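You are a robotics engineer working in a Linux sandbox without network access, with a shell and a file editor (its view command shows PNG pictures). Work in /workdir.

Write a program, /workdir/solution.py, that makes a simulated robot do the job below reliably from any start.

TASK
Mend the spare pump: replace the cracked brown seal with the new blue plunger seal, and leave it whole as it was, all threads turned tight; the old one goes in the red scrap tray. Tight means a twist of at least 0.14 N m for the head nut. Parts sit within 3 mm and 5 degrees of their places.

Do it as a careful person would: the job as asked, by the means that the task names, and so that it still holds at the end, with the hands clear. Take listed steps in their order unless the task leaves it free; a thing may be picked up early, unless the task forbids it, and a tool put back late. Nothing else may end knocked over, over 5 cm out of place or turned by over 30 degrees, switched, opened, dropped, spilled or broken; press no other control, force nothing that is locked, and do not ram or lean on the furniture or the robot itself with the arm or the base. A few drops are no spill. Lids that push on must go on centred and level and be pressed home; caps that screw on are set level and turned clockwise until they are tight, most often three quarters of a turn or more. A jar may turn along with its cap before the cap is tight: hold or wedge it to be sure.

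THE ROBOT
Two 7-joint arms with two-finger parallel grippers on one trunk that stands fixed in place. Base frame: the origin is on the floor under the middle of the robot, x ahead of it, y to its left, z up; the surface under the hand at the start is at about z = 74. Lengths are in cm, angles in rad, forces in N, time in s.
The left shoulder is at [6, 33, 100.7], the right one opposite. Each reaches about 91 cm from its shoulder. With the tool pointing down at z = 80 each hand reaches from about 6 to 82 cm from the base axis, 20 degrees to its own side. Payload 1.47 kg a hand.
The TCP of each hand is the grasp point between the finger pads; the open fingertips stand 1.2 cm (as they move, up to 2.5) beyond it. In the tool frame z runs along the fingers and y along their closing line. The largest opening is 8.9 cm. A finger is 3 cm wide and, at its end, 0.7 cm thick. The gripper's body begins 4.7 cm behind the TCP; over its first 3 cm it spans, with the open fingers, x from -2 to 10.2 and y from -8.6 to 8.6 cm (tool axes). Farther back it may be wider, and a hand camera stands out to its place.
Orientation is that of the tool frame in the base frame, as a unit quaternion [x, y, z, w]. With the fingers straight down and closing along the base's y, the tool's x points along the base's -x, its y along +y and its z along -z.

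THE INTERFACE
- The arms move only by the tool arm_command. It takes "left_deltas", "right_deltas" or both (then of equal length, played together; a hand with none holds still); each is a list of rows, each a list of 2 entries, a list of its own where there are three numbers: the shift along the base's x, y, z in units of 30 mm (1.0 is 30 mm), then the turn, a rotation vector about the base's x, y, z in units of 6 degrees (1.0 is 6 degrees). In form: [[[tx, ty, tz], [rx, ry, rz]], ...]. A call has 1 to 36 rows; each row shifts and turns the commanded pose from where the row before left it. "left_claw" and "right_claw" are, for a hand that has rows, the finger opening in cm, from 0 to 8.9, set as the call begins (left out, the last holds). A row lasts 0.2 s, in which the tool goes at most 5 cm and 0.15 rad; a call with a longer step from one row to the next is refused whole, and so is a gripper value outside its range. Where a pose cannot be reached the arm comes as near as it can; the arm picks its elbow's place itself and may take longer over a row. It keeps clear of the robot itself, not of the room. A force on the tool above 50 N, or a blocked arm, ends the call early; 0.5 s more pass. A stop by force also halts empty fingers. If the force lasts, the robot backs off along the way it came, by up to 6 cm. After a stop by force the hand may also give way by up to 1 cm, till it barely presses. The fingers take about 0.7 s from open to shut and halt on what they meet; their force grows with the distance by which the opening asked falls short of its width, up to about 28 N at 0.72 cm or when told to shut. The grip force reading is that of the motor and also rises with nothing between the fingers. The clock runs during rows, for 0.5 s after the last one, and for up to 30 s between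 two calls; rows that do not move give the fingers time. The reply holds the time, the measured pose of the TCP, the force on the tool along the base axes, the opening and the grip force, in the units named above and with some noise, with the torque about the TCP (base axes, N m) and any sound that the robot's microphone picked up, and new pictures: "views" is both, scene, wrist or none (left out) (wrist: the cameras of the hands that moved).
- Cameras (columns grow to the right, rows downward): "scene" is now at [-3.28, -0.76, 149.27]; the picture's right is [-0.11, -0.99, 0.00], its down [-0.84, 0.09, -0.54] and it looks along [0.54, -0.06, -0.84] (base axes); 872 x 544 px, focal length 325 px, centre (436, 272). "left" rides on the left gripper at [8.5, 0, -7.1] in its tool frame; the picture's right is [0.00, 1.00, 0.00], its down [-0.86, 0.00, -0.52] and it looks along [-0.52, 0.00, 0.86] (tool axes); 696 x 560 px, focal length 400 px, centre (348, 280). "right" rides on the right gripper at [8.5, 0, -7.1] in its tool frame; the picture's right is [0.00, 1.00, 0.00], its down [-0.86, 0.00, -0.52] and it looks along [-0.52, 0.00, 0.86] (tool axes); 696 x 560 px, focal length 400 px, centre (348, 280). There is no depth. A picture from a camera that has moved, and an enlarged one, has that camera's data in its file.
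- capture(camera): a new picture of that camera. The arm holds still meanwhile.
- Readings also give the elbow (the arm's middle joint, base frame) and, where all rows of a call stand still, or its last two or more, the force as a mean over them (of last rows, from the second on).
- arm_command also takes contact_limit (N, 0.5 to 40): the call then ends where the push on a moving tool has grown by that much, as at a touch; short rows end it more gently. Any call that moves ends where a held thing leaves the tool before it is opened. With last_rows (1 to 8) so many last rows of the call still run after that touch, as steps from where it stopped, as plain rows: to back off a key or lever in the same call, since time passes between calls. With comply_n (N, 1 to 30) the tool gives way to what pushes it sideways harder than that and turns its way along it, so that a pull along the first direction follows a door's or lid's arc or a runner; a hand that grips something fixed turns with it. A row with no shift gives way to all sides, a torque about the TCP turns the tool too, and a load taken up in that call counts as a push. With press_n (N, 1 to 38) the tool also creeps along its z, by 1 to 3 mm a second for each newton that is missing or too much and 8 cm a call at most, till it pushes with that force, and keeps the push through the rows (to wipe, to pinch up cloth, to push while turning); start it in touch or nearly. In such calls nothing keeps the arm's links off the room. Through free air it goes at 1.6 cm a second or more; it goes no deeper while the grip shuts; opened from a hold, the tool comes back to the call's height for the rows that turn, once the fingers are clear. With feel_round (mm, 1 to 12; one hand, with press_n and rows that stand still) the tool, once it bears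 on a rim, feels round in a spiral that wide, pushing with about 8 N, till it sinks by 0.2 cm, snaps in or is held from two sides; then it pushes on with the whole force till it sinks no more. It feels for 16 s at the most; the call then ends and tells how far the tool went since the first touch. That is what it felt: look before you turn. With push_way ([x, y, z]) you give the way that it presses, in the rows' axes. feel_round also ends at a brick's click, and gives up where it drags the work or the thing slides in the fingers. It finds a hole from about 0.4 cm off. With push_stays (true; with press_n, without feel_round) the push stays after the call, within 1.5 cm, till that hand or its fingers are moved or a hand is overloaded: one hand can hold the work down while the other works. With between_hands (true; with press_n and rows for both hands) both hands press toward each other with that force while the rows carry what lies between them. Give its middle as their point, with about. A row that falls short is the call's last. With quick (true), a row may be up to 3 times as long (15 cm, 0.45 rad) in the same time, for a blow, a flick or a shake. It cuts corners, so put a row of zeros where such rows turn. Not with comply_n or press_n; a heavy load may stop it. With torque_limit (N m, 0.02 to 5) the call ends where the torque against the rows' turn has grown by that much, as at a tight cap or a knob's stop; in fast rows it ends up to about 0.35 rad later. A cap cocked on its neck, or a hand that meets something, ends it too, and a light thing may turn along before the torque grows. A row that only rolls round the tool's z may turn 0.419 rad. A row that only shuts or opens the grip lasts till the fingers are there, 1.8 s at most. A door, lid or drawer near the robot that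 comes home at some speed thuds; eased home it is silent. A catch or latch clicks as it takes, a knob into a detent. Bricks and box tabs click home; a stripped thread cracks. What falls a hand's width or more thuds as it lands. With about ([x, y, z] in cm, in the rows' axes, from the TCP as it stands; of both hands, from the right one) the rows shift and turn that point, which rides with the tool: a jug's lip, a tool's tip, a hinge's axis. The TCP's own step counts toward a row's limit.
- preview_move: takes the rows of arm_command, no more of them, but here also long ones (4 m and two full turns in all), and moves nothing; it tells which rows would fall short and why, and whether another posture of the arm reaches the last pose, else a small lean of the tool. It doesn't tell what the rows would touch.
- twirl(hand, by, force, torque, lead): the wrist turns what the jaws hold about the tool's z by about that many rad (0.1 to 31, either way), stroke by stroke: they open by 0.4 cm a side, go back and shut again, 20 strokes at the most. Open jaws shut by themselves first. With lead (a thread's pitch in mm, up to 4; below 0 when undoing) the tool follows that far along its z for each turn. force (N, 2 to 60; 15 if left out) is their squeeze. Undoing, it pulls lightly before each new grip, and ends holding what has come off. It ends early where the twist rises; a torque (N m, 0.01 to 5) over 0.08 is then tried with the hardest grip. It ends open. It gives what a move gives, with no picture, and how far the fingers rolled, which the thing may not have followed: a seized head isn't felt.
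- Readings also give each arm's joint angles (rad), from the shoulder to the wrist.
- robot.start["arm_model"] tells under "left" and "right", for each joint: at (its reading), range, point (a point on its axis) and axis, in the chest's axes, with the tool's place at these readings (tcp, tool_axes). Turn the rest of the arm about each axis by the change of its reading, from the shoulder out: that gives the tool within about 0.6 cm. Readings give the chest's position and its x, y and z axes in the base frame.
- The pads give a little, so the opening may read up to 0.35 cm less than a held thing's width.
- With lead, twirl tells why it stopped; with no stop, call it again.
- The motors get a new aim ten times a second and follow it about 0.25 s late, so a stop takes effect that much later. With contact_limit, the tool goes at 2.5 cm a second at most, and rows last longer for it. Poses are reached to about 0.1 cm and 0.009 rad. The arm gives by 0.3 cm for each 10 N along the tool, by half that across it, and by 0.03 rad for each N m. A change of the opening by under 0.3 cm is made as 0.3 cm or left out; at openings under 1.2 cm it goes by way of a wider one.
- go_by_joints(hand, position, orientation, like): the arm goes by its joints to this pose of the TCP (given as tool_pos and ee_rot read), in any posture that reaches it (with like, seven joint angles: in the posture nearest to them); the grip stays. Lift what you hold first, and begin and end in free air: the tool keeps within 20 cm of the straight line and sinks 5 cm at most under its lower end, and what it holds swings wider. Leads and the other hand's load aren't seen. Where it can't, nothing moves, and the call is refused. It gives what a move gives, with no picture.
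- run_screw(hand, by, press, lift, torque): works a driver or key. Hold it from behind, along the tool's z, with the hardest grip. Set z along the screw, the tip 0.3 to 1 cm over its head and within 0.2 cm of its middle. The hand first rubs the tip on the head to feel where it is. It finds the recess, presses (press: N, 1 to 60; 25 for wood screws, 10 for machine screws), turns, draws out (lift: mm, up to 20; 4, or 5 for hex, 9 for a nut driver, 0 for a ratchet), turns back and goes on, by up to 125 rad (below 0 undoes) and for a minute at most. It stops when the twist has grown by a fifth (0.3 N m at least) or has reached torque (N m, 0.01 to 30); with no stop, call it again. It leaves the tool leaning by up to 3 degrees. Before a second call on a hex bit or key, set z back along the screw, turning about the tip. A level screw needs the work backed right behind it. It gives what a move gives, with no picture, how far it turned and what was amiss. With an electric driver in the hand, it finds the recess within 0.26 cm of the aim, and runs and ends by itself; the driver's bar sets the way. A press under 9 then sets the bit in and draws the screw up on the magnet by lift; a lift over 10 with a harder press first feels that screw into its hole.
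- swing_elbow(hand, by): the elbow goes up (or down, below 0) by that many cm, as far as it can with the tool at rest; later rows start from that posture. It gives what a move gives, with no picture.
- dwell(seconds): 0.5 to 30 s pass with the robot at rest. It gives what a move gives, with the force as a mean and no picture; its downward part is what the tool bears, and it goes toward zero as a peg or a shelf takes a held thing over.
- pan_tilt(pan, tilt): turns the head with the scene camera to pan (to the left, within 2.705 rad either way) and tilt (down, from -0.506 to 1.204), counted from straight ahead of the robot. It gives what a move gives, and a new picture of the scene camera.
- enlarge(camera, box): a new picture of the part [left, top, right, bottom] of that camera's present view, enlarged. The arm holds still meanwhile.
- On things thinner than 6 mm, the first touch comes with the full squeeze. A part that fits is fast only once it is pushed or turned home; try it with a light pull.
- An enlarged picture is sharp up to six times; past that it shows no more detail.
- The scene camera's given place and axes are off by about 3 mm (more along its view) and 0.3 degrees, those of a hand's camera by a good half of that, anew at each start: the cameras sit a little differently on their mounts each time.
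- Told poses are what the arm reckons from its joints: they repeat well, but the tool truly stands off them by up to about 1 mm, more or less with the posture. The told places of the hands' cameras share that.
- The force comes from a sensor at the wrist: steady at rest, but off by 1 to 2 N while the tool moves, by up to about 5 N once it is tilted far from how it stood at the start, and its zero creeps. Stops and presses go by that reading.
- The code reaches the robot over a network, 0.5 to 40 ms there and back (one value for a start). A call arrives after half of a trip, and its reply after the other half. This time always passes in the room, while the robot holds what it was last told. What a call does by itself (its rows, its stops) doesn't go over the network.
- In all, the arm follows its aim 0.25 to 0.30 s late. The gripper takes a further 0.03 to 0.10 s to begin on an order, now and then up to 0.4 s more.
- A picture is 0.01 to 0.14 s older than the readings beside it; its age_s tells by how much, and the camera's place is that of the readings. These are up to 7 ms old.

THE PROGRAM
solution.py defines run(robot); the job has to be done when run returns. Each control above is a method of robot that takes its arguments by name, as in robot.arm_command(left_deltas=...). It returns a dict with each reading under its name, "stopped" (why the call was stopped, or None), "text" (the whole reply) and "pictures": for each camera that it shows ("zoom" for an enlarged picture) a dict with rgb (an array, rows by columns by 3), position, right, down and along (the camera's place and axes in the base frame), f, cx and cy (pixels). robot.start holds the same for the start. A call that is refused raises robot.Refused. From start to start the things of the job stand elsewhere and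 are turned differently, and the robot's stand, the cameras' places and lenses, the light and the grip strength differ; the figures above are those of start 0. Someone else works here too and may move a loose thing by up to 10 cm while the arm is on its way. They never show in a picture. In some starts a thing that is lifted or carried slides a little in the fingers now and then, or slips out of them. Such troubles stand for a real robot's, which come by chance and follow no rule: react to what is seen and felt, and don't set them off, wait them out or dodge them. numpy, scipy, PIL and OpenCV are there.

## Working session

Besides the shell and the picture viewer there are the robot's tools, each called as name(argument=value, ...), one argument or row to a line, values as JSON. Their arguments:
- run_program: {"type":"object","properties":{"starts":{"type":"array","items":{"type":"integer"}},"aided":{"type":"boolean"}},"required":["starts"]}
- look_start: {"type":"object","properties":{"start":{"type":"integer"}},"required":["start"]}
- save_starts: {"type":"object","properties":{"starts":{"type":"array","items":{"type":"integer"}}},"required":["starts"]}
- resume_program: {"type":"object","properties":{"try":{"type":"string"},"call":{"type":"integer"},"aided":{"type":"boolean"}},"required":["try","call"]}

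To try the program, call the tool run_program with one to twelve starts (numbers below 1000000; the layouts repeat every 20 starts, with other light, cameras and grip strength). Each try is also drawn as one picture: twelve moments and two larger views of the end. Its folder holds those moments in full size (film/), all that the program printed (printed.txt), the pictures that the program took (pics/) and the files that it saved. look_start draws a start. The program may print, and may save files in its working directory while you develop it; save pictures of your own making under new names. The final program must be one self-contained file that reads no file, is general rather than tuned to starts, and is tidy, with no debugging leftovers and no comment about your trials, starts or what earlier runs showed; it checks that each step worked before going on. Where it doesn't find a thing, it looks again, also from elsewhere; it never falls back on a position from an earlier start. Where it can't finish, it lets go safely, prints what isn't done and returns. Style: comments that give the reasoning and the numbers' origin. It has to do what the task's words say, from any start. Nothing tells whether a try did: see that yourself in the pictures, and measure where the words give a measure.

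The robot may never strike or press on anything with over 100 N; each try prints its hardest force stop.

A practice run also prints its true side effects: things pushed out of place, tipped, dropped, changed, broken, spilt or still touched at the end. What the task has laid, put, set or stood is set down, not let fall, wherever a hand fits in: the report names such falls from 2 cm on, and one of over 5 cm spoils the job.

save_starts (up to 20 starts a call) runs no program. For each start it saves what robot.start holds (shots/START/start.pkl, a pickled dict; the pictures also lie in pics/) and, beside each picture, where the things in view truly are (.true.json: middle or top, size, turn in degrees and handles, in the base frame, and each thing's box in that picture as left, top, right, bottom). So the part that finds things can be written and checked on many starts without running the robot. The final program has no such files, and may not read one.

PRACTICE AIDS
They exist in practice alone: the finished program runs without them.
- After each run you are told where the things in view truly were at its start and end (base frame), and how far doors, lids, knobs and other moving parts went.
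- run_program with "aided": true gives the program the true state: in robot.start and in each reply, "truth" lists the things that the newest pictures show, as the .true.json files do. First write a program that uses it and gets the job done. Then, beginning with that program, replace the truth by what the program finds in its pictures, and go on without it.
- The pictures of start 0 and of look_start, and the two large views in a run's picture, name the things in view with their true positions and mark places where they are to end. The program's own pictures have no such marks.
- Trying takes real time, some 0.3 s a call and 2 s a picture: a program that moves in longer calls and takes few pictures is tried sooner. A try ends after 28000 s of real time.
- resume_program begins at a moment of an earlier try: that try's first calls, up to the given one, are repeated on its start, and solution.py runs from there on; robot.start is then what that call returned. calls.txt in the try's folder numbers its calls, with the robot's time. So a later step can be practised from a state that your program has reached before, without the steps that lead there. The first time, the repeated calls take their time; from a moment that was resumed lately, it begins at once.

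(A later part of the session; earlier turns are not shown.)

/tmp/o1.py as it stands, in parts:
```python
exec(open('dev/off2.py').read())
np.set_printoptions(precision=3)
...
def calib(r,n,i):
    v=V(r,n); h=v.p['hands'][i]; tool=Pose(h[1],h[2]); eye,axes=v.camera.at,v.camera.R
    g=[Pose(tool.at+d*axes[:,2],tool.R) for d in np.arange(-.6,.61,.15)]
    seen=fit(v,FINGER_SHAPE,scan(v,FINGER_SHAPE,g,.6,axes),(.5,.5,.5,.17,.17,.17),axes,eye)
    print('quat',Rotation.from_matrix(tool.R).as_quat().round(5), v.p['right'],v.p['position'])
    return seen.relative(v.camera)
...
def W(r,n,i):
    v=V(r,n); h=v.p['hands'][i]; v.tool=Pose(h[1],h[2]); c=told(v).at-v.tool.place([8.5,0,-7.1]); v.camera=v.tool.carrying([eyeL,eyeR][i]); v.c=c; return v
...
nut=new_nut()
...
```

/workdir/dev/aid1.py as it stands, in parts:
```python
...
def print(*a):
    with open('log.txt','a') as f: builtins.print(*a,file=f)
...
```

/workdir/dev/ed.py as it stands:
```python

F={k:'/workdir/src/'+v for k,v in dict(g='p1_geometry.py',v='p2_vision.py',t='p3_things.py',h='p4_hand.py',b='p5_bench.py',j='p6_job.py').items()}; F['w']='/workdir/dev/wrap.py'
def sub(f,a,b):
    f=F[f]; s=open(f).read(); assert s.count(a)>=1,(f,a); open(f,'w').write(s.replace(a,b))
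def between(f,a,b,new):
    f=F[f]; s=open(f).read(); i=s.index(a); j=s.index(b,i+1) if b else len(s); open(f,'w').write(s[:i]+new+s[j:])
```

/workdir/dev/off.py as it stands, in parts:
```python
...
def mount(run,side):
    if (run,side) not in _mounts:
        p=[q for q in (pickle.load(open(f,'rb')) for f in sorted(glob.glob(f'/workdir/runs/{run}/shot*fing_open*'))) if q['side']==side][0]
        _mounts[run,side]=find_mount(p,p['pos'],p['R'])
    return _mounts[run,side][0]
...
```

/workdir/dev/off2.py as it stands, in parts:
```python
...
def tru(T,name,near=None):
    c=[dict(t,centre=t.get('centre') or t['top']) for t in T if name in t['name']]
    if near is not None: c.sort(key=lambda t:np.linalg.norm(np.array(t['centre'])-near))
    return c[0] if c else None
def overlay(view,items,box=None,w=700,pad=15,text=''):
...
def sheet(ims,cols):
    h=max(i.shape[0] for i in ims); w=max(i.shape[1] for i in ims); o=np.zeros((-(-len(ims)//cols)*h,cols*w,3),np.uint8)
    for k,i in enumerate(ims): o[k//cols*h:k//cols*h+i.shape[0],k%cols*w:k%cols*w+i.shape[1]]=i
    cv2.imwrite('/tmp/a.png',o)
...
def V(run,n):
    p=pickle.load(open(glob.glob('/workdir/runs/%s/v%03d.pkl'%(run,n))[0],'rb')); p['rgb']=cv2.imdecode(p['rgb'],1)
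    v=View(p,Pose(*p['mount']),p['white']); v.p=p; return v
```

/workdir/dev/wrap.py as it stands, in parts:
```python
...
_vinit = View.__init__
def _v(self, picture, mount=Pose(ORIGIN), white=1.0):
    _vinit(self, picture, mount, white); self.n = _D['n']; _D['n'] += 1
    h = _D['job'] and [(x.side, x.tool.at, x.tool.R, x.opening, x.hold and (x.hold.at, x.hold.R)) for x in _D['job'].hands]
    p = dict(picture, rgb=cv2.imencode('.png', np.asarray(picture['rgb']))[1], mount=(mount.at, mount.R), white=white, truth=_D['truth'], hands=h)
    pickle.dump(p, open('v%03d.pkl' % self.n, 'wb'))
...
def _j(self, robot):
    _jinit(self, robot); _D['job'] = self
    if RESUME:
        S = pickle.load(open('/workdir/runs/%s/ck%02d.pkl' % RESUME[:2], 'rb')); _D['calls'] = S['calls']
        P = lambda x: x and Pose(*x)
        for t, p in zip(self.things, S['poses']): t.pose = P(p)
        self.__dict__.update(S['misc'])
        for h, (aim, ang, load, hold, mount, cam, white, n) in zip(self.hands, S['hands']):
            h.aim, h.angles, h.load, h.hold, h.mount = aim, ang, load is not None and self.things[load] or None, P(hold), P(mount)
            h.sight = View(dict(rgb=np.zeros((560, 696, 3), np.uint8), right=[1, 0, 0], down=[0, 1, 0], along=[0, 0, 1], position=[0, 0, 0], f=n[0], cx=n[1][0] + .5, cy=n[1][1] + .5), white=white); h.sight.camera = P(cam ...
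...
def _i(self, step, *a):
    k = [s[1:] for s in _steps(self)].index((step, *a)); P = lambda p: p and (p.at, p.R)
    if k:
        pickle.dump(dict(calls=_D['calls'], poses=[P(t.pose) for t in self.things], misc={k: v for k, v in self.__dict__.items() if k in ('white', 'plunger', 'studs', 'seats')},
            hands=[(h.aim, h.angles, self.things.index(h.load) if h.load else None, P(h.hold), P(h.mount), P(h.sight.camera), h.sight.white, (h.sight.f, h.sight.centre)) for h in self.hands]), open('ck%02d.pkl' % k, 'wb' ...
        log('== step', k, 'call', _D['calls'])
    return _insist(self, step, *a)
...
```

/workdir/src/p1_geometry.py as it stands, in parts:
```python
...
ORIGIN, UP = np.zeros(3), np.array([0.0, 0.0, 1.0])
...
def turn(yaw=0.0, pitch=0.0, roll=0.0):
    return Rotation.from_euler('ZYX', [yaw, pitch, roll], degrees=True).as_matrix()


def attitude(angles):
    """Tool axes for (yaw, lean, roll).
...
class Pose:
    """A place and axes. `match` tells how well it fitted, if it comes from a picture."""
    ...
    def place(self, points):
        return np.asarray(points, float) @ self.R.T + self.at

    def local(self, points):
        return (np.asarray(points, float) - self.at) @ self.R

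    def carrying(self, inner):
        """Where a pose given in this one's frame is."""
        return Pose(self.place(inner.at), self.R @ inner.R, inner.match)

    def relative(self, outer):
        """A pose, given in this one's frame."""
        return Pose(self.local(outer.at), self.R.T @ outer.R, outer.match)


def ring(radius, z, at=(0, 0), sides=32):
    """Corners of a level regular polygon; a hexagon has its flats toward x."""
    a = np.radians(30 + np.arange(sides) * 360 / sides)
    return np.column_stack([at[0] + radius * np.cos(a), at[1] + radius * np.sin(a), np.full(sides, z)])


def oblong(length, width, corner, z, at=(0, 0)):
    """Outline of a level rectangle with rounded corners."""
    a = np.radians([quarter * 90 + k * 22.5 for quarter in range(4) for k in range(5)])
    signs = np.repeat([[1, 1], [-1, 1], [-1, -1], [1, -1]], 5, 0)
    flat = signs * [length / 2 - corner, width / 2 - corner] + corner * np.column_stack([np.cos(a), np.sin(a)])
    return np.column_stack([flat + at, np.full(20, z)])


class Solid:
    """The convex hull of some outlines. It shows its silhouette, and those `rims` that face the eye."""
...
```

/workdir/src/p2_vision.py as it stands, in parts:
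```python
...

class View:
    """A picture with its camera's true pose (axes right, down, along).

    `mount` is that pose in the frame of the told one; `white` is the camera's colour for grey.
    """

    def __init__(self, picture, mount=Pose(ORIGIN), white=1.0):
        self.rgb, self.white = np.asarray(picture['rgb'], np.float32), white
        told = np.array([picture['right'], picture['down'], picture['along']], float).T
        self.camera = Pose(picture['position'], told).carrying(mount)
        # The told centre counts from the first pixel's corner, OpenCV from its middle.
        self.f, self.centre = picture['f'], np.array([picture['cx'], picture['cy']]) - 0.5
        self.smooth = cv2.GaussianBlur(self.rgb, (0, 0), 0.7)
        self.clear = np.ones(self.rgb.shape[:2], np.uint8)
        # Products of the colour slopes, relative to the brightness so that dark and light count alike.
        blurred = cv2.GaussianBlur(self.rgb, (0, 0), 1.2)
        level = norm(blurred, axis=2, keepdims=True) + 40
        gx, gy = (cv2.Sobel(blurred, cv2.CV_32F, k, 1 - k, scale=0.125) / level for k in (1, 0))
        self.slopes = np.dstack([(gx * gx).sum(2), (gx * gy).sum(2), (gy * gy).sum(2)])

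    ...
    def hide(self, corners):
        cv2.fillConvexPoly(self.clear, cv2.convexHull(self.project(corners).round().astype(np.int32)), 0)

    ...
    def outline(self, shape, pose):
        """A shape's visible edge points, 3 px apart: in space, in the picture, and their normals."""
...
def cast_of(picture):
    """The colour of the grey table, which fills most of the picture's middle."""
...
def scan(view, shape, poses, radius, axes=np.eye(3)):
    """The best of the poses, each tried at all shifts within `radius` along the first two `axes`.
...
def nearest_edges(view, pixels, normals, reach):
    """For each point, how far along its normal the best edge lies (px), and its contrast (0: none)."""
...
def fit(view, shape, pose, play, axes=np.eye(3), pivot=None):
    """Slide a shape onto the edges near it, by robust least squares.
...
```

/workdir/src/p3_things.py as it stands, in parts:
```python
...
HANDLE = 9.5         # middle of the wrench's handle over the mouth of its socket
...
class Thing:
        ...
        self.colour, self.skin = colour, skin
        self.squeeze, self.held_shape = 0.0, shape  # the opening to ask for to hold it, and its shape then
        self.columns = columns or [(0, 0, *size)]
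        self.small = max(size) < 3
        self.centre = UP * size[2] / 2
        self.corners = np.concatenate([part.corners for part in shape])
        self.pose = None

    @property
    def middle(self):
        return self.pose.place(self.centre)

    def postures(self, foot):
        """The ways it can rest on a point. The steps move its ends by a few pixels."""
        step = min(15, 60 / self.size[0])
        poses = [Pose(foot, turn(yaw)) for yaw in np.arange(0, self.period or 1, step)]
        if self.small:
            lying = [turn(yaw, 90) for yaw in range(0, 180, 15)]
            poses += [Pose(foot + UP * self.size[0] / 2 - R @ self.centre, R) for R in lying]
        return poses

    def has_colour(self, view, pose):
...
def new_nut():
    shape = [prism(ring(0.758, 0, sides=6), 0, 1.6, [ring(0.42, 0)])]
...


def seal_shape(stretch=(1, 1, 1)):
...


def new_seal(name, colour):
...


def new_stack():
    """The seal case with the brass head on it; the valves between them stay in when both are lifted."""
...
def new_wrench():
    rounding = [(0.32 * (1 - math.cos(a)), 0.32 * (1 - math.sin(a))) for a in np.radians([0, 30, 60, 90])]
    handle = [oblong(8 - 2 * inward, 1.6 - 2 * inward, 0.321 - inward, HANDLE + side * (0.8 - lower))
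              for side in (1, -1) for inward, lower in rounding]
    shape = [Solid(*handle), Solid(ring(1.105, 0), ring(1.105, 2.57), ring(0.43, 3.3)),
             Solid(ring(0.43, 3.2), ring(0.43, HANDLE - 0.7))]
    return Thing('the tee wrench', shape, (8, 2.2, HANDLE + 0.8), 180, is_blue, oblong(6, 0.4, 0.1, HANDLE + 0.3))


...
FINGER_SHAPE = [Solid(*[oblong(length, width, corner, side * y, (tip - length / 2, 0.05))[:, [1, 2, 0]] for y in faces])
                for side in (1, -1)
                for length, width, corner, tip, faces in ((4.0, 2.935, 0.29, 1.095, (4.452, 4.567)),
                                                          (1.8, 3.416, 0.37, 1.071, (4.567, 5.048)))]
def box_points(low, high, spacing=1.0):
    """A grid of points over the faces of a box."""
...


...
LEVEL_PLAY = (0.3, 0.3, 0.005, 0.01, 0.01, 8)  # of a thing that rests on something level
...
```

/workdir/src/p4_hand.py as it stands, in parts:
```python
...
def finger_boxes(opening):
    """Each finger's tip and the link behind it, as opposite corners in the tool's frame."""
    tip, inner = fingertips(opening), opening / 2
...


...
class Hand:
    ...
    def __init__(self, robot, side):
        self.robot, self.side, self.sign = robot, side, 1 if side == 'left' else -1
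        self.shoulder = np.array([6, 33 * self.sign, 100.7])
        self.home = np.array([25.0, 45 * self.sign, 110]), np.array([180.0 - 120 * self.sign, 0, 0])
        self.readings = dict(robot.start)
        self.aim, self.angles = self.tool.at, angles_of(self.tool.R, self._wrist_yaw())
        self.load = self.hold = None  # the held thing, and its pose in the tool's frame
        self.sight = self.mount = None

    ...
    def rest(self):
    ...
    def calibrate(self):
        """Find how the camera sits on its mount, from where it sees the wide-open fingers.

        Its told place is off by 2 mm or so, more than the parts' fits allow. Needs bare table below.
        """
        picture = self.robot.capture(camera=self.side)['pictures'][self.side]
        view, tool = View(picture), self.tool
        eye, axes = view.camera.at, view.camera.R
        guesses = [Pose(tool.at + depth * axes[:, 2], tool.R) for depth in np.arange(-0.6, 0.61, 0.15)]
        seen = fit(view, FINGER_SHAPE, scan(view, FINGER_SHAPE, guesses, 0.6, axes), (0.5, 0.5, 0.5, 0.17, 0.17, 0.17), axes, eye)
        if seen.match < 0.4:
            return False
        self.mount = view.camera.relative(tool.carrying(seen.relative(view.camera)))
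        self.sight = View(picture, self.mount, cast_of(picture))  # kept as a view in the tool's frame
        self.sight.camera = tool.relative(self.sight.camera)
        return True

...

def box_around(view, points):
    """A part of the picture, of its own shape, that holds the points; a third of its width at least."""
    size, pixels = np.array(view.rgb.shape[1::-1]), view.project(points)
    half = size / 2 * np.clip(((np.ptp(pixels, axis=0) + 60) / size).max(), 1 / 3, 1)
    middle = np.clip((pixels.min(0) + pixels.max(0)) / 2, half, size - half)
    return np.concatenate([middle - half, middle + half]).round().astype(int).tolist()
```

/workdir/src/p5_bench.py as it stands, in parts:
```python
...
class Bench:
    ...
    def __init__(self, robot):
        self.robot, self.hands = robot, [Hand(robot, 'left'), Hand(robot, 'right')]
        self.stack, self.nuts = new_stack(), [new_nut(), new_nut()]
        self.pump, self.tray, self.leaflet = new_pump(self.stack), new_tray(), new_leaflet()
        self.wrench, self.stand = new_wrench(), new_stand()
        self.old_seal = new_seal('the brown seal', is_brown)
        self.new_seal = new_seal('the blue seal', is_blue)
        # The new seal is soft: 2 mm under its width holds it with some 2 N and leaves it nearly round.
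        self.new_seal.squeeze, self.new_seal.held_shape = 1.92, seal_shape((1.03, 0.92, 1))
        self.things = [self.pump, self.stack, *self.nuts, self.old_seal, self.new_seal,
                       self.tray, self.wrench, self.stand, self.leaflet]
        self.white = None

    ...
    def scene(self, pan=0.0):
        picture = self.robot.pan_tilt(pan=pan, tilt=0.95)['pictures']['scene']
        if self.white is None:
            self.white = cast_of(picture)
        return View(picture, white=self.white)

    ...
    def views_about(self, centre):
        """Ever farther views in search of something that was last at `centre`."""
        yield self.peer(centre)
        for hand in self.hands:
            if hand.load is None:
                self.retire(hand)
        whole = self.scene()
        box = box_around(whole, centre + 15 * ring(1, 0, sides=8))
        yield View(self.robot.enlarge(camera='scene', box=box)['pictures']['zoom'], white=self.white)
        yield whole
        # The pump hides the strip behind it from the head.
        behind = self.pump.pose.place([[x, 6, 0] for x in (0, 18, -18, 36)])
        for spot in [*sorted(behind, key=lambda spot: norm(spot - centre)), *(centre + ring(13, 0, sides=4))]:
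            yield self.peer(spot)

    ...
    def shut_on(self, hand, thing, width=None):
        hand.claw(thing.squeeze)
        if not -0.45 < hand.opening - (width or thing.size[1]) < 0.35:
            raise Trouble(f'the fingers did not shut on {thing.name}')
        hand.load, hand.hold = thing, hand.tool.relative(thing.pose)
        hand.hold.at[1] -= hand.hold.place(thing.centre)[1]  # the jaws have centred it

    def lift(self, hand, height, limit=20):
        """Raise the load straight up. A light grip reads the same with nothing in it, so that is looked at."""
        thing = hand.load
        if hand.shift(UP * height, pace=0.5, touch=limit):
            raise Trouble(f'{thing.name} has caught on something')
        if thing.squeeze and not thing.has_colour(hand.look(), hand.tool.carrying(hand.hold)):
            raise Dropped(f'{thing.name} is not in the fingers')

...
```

View /tmp/a.png

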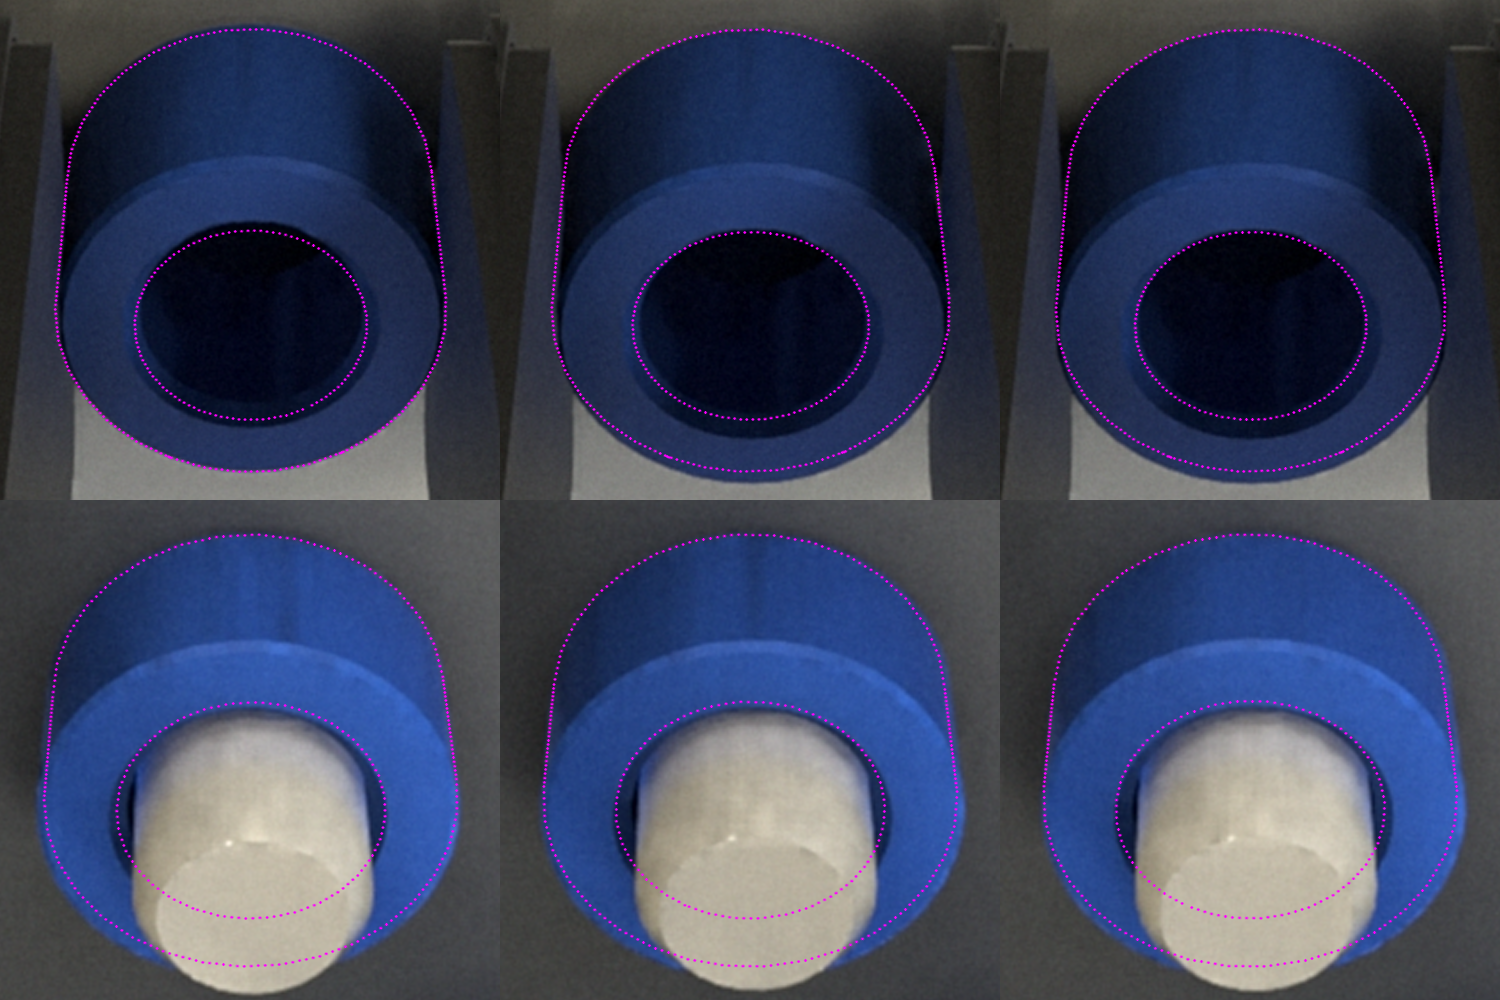

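```bash
cd /workdir && cat > /tmp/o2.py <<'E'
exec(open('/tmp/o1.py').read().split("seat=Pose")[0])
stack=new_stack(); nut=new_nut()
for r,P,nl,nr in (('023_start3',(61.5,15),3,1),('023_start8',(51.5,0),3,1),('022_start0',(56.5,15),3,1)):
    eyeL=calib(r,nl,0)
    for n in range(4,12):
        v=W(r,n,0)
        if norm(v.c)>1: continue
        T=v.p['truth']
        if v.f>410:
            for y in (-5.6,5.6):
                g=[Pose([P[0],P[1]+y,87],turn(a)) for a in range(0,60,10)]
                p=fit(v,nut.shape,scan(v,nut.shape,g,.3),LEVEL_PLAY)
                if p.match>.6: print(r,n,'nut',p.at-[P[0],P[1]+y,87],'%.2f'%p.match)
        else:
            p=fit(v,stack.shape,scan(v,stack.shape,[Pose([*P,81.8],turn(90))],.5),LEVEL_PLAY)
            if p.match>.5: print(r,n,'stack',p.at-[*P,81.8],'%.2f'%p.match)
E
python3 /tmp/o2.py | grep -v quat
```

```text
[0.0, 1.0, 0.0, 0.0] [31.97, 22.64, 117.31] {'position': array([ 23.51,  22.57, 124.49]), 'right': array([ 0.001,  1.   , -0.001]), 'down': array([ 0.855, -0.   ,  0.518]), 'along': array([ 0.518, -0.001, -0.855]), 'f': 400.0, 'cx': 348.0, 'cy': 280.0, 'age_s': 0.031}
023_start3 5 stack [-0.005 -0.17  -0.005] 0.84
023_start3 6 nut [-0.006 -0.058 -0.007] 0.92
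023_start3 7 nut [-0.001 -0.068 -0.002] 0.98
023_start3 8 stack [ 0.026 -0.105 -0.006] 0.83
023_start8 5 stack [ 0.048  0.097 -0.005] 0.83
023_start8 6 stack [-0.016 -0.009 -0.005] 0.84
023_start8 7 nut [-0.038  0.039 -0.008] 0.93
023_start8 8 nut [-0.024  0.042 -0.006] 0.97
023_start8 9 stack [-0.012  0.02  -0.003] 0.87
022_start0 5 stack [-0.027 -0.049 -0.009] 0.78
022_start0 6 nut [-0.04  -0.02  -0.006] 0.92
022_start0 7 nut [ 0.004 -0.012 -0.002] 0.97
022_start0 8 stack [ 0.01  -0.057 -0.006] 0.84
```

```bash
cd /workdir && cat > /tmp/e.py <<'E'
exec(open('dev/ed.py').read())
between('v','class View:','        # The told centre','''class View:
    """A picture with its camera's pose (axes right, down, along) and that camera's colour for grey."""

    def __init__(self, picture, white=1.0, camera=None):
        self.rgb, self.white = np.asarray(picture['rgb'], np.float32), white
        told = np.array([picture['right'], picture['down'], picture['along']], float).T
        self.camera = camera or Pose(picture['position'], told)
''')
sub('h','self.sight = self.mount = None',"self.sight = None  # a view with the camera's pose in the tool's frame")
between('h','        picture = self.robot.capture(camera=self.side)[\'pictures\'][self.side]\n        view, tool','def box_around','''        self.rest()
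        picture = self.robot.capture(camera=self.side)['pictures'][self.side]
        view, tool = View(picture), self.tool
        eye, axes = view.camera.at, view.camera.R
        guesses = [Pose(tool.at + depth * axes[:, 2], tool.R) for depth in np.arange(-0.6, 0.61, 0.15)]
        seen = fit(view, FINGER_SHAPE, scan(view, FINGER_SHAPE, guesses, 0.6, axes), (0.5, 0.5, 0.5, 0.17, 0.17, 0.17), axes, eye)
        self.sight = View(picture, cast_of(picture), seen.relative(view.camera))
        return seen.match > 0.4

    def look(self, points=None):
        """A view from the hand's camera, with empty fingers blanked out; enlarged on `points`, if given."""
        self.rest()
        tool = self.tool
        if points is None:
            picture = self.robot.capture(camera=self.side)['pictures'][self.side]
        else:
            picture = self.robot.enlarge(camera=self.side, box=box_around(self.sight, tool.local(points)))['pictures']['zoom']
        view = View(picture, self.sight.white, tool.carrying(self.sight.camera))
        if self.load is None:
            for box in finger_boxes(self.opening):
                view.hide(tool.place(box_points(*box, spacing=9)))
        return view


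''')
sub('h','''    @property
    def force(self):''','''    @property
    def held(self):
        return self.tool.carrying(self.hold)

    @property
    def force(self):''')
for f in 'bj': sub(f,'hand.tool.carrying(hand.hold)','hand.held')
sub('b','View(picture, white=self.white)','View(picture, self.white)')
sub('b',"['zoom'], white=self.white)","['zoom'], self.white)")
sub('b','''        # The new seal is soft: 2 mm under its width holds it with some 2 N and leaves it nearly round.
        self.new_seal.squeeze, self.new_seal.held_shape = 1.92, seal_shape((1.03, 0.92, 1))''','''        # The new seal is soft: 2 mm under its width holds it with some 2 N and leaves it nearly round.
        self.new_seal.squeeze, self.new_seal.held_shape = 1.95, seal_shape((1.03, 0.91, 1))''')
sub('b','''        hand.load, hand.hold = thing, hand.tool.relative(thing.pose)
        hand.hold.at[1] -= hand.hold.place(thing.centre)[1]  # the jaws have centred it
''','''        hand.load, hand.hold = thing, hand.tool.relative(thing.pose)
        if not thing.small:  # the pads have turned its flat sides to lie against them
            side = hand.hold.R[:, 1] * np.sign(hand.hold.R[1, 1])
            hand.hold.R = Rotation.from_rotvec(np.cross(side, [0, 1, 0])).as_matrix() @ hand.hold.R
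        hand.hold.at[1] -= hand.hold.place(thing.centre)[1]  # and the jaws have centred it
''')
sub('t','''    shape = [Solid(*handle), Solid(ring(1.105, 0), ring(1.105, 2.57), ring(0.43, 3.3)),
             Solid(ring(0.43, 3.2), ring(0.43, HANDLE - 0.7))]''','''    shape = [Solid(*handle), Solid(ring(1.105, 0), ring(1.105, 2.57), ring(0.43, 3.3)),
             Solid(ring(0.43, 3.2), ring(0.43, HANDLE - 0.7))]''')
sub('w','''def _v(self, picture, mount=Pose(ORIGIN), white=1.0):
    _vinit(self, picture, mount, white);''','''def _v(self, picture, white=1.0, camera=None):
    _vinit(self, picture, white, camera);''')
sub('w','mount=(mount.at, mount.R)','camera=(self.camera.at, self.camera.R)')
sub('w','for h, (aim, ang, load, hold, mount, cam, white, n)','for h, (aim, ang, load, hold, cam, white, n)')
sub('w','h.aim, h.angles, h.load, h.hold, h.mount = aim, ang, load is not None and self.things[load] or None, P(hold), P(mount)','h.aim, h.angles, h.load, h.hold = aim, ang, load is not None and self.things[load] or None, P(hold)')
sub('w','P(h.hold), P(h.mount), ','P(h.hold), ')
sub('w',"self.__dict__.update(S['misc'])","self.__dict__.update(S['misc']); self.studs = [Pose(*p) for p in S['studs']]")
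sub('w',"misc={k: v for k, v in self.__dict__.items() if k in ('white', 'plunger', 'studs', 'seats')}","misc={k: v for k, v in self.__dict__.items() if k in ('white', 'plunger')}, studs=[P(p) for p in getattr(self, 'studs', [])]")
s=open('dev/off2.py').read().replace("View(p,Pose(*p['mount']),p['white'])","View(p,p['white'],Pose(*p['camera']) if 'camera' in p else None)"); open('dev/off2.py','w').write(s)
E
python3 /tmp/e.py
cat > /tmp/o2.py <<'E'
exec(open('/tmp/o1.py').read().split("seat=Pose")[0])
w=new_wrench(); ims=[]
hold0=None
for n in (23,24,25,26,27):
    v=W('026_start3',n,1); t=tru(v.p['truth'],'wrench')
    R=attitude([90,40,0]).T@turn(90); hold=Pose(attitude([90,40,0]).T@(np.array([0,-18.0,74.37])-[0,-18.56,84.44]),R)
    tool=v.tool
    guesses = [tool.carrying(Pose(ORIGIN, turn(0, pitch))).carrying(hold) for pitch in np.arange(-12, 12.1, 1.5)]
    rough=scan(v,w.shape,guesses,1.2,tool.R[:,[0,2,1]]); p=fit(v,w.shape,rough,(.15,.02,.15,.1,1.5,.1),tool.R,tool.at)
    e=tool.carrying(hold); print(n,'rough %.2f'%rough.match,rough.at-e.at,'fit %.2f'%p.match,p.at-e.at,'tilt %.1f %.1f'%(p.tilt,e.tilt),'ERR',p.place(w.centre)-t['centre'],e.place(w.centre)-t['centre'],t['tilt'])
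    ims.append(overlay(v,[(w.shape,p)],[230,0,470,560],w=330))
sheet(ims,5)
E
python3 /tmp/o2.py | grep -v "quat\|position"
```

```text
23 rough 0.41 [0.002 0.024 0.012] fit 0.61 [-0.051 -0.046  0.015] tilt 1.1 0.3 ERR [ 0.026 -0.14  -0.078] [ 0.072  0.021 -0.092] 1
24 rough 0.43 [ 0.032  0.173 -0.055] fit 0.61 [ 0.009  0.156 -0.046] tilt 1.3 0.6 ERR [ 0.079  0.083 -0.055] [ 0.073  0.013 -0.007] 1
25 rough 0.36 [-0.002  0.305 -0.1  ] fit 0.54 [ 0.007  0.305 -0.136] tilt 1.1 1.7 ERR [ 0.017  0.038 -0.106] [ 0.008 -0.114  0.029] 0
26 rough 0.42 [-0.004  0.201 -0.085] fit 0.58 [-0.03   0.172 -0.097] tilt 0.9 1.4 ERR [ 0.048  0.033 -0.103] [ 0.061 -0.07  -0.007] 1
27 rough 0.42 [-0.012  0.337 -0.055] fit 0.59 [-0.014  0.193 -0.066] tilt 3.3 2.6 ERR [-0.005  0.075 -0.065] [ 0.005 -0.042  0.005] 3
```

View /tmp/a.png

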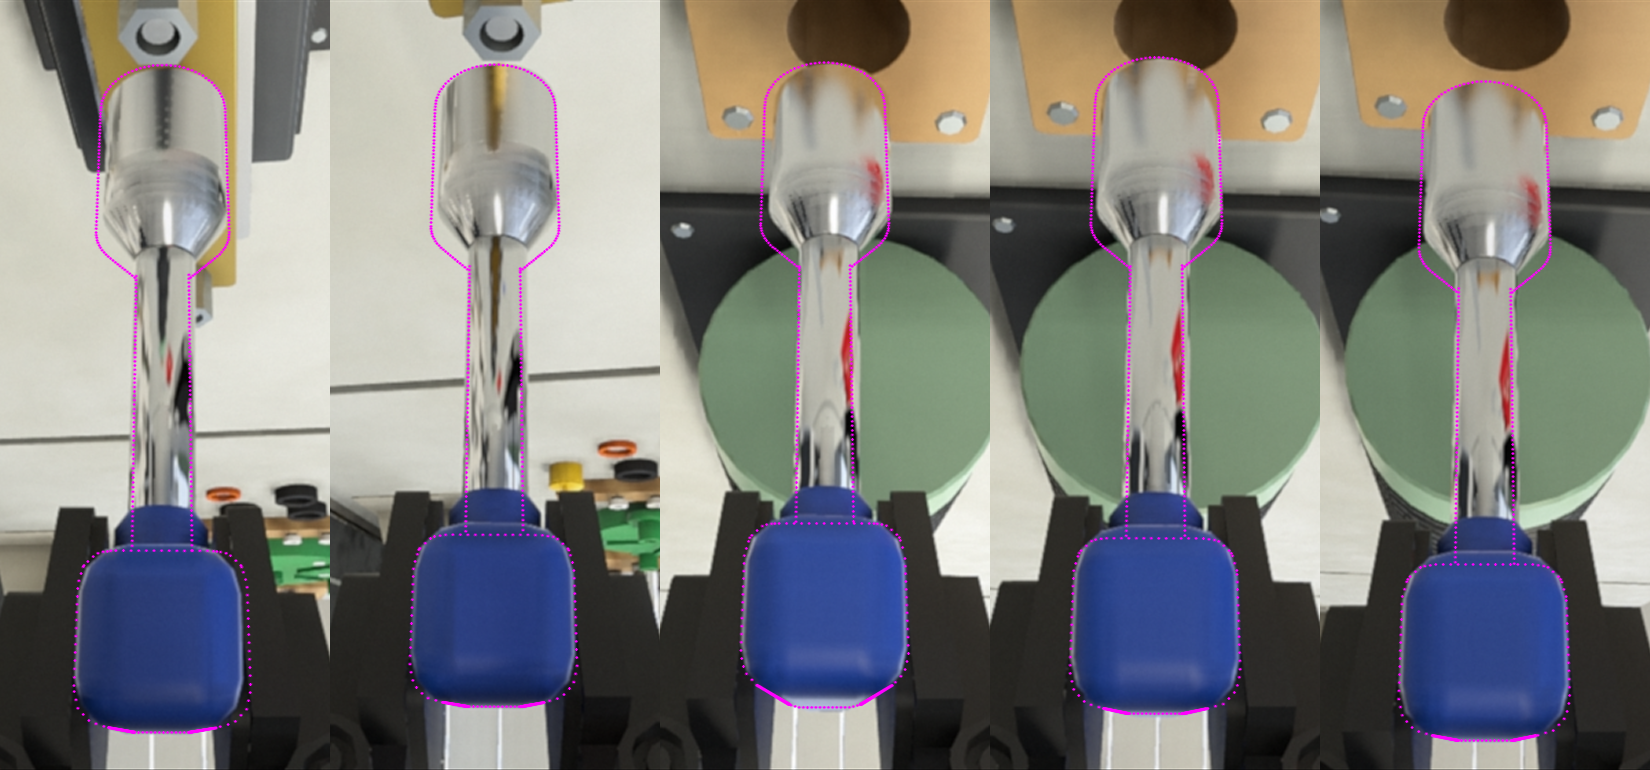

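```bash
cd /workdir && cat > /tmp/o2.py <<'E'
exec(open('/tmp/o1.py').read().split("seat=Pose")[0])
def shape(P):
    L,Wd,rr,ce,rs,ls,lc,rsh,rcol,hcol=P
    rounding = [(rr * (1 - math.cos(a)), rr * (1 - math.sin(a))) for a in np.radians([0, 30, 60, 90])]
    handle = [oblong(L - 2 * inward, Wd - 2 * inward, max(ce - inward,.001), HANDLE + side * (Wd/2 - lower)) for side in (1, -1) for inward, lower in rounding]
    return [Solid(*handle), Solid(ring(rs, 0), ring(rs, ls), ring(rsh, lc)), Solid(ring(rsh, lc-.1), ring(rsh, HANDLE - 0.7)), Solid(ring(rcol,HANDLE-.8-hcol),ring(rcol,HANDLE-.7))]
def score(v,sh,p):
    pts,px,n=v.outline(sh,p); g,c=nearest_edges(v,px,n,4); return np.mean(np.minimum(1,c/.1)*np.exp(-.5*(g/1.2)**2))
P=np.array([7.9,1.6,.34,.34,1.1,2.4,3.1,.45,.65,.8]); step=np.array([.1,.03,.04,.04,.02,.1,.1,.02,.04,.2])
R=attitude([90,40,0]).T@turn(90); hold=Pose(attitude([90,40,0]).T@(np.array([0,-18.0,74.37])-[0,-18.56,84.44]),R)
VS=[W('026_start3',n,1) for n in (23,24,25,26,27)]
sh=shape(P); poses=[scan(v,sh,[v.tool.carrying(Pose(ORIGIN, turn(0, pitch))).carrying(hold) for pitch in np.arange(-3,3.1,1.5)],.5,v.tool.R[:,[0,2,1]]) for v in VS]
top=W('026_start3',22,1); tp=Pose([62.05,-18,74.3],turn(90))
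def total(P,upd=False):
    global poses,tp
    sh=shape(P); Q=[fit(v,sh,p,(.1,.02,.1,.1,.5,.1),v.tool.R,v.tool.at) for v,p in zip(VS,poses)]; q=fit(top,sh[:1],Pose([62.08,-18,74.3],turn(90)),(.2,.2,.005,.01,.01,1))
    if upd: poses,tp=Q,q
    return np.mean([score(v,sh,p) for v,p in zip(VS,Q)])+.3*score(top,sh[:1],q)
b=total(P,1)
for it in range(4):
    for k in range(len(P)):
        for s in (1,-1):
            Q=P.copy(); Q[k]+=s*step[k]*(1 if it<2 else .5); t=total(Q)
            if t>b: b,P=t,Q; break
    b=total(P,1); print(P,b)
sh=shape(P)
for v,p in zip(VS,poses): print('%.2f'%p.match,p.at-v.tool.carrying(hold).at,'%.1f'%p.tilt,p.place(UP*5.15)-tru(v.p['truth'],'wrench')['centre'])
print(tp.at,tp.match)
sheet([overlay(v,[(sh,p)],[230,0,470,560],w=330) for v,p in zip(VS[:4],poses)]+[overlay(top,[(sh,tp)],w=330)],5)
E
time python3 /tmp/o2.py | grep -v "quat\|position"
```

```text
[7.8  1.57 0.38 0.34 1.12 2.3  3.2  0.47 0.69 0.8 ] 0.8965281048960043
[7.9  1.57 0.38 0.38 1.1  2.2  3.1  0.49 0.73 0.8 ] 0.9546027254679736
[7.85 1.57 0.38 0.38 1.09 2.15 3.1  0.49 0.75 0.8 ] 0.9715649115384746
[7.85 1.57 0.38 0.38 1.08 2.1  3.1  0.5  0.77 0.8 ] 0.9847879646286631
0.75 [-0.107 -0.038  0.041] 1.2 [ 0.009 -0.126 -0.052]
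0.73 [-0.07   0.103 -0.024] 1.0 [ 0.045  0.04  -0.032]
0.63 [-0.107  0.132 -0.091] 0.5 [-0.034 -0.133 -0.059]
0.66 [-0.053 -0.154 -0.076] 0.9 [ 0.032 -0.271 -0.082]
0.70 [ 0.008 -0.121 -0.057] 3.3 [-0.    -0.228 -0.055]
[ 62.088 -18.011  74.299] 0.9405940594059405
real	0m42.148s
user	0m28.493s
sys	0m0.436s
```

View /tmp/a.png

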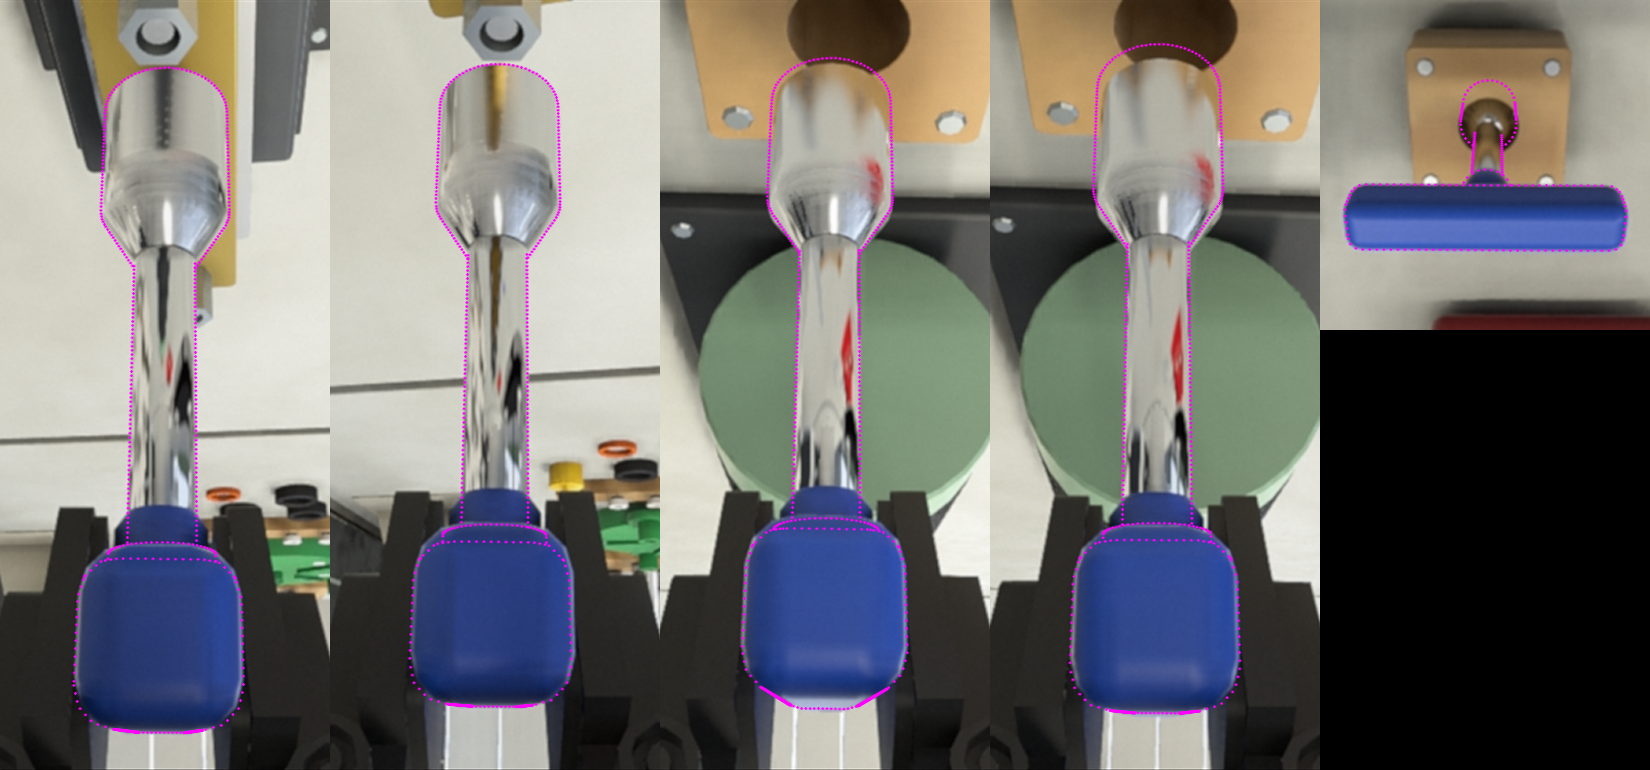

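```bash
cd /workdir && sed -i 's/^P=np.array(\[7.9.*step=/P=np.array([7.9,1.57,.34,.36,1.1,2.2,3.1,.49,.72,1.4]); step=/; s/np.arange(-3,3.1,1.5)/np.arange(-3,3.1,.5)/' /tmp/o2.py && time python3 /tmp/o2.py | grep -v "quat\|position"
```

```text
[8.   1.54 0.34 0.4  1.08 2.1  3.1  0.49 0.76 1.2 ] 0.9367904066811066
[8.1  1.54 0.34 0.44 1.06 2.2  3.   0.49 0.8  1.2 ] 0.9707289080343771
[8.15 1.54 0.32 0.44 1.05 2.25 3.   0.49 0.78 1.3 ] 0.9926345506849059
[8.1  1.54 0.32 0.46 1.05 2.25 3.   0.49 0.78 1.3 ] 0.9957513911867485
0.83 [-0.126 -0.084  0.051] 1.4 [ 0.006 -0.183 -0.043]
0.81 [-0.08   0.056 -0.016] 1.1 [ 0.029 -0.018 -0.024]
0.70 [-0.107  0.259 -0.161] 1.2 [-0.024  0.128 -0.13 ]
0.78 [-0.096  0.106 -0.065] 0.4 [ 0.035 -0.022 -0.07 ]
0.66 [-0.014 -0.196 -0.052] 3.3 [-0.005 -0.312 -0.051]
[ 62.09  -17.914  74.299] 0.8058252427184466
real	0m47.549s
user	0m30.456s
sys	0m0.537s
```

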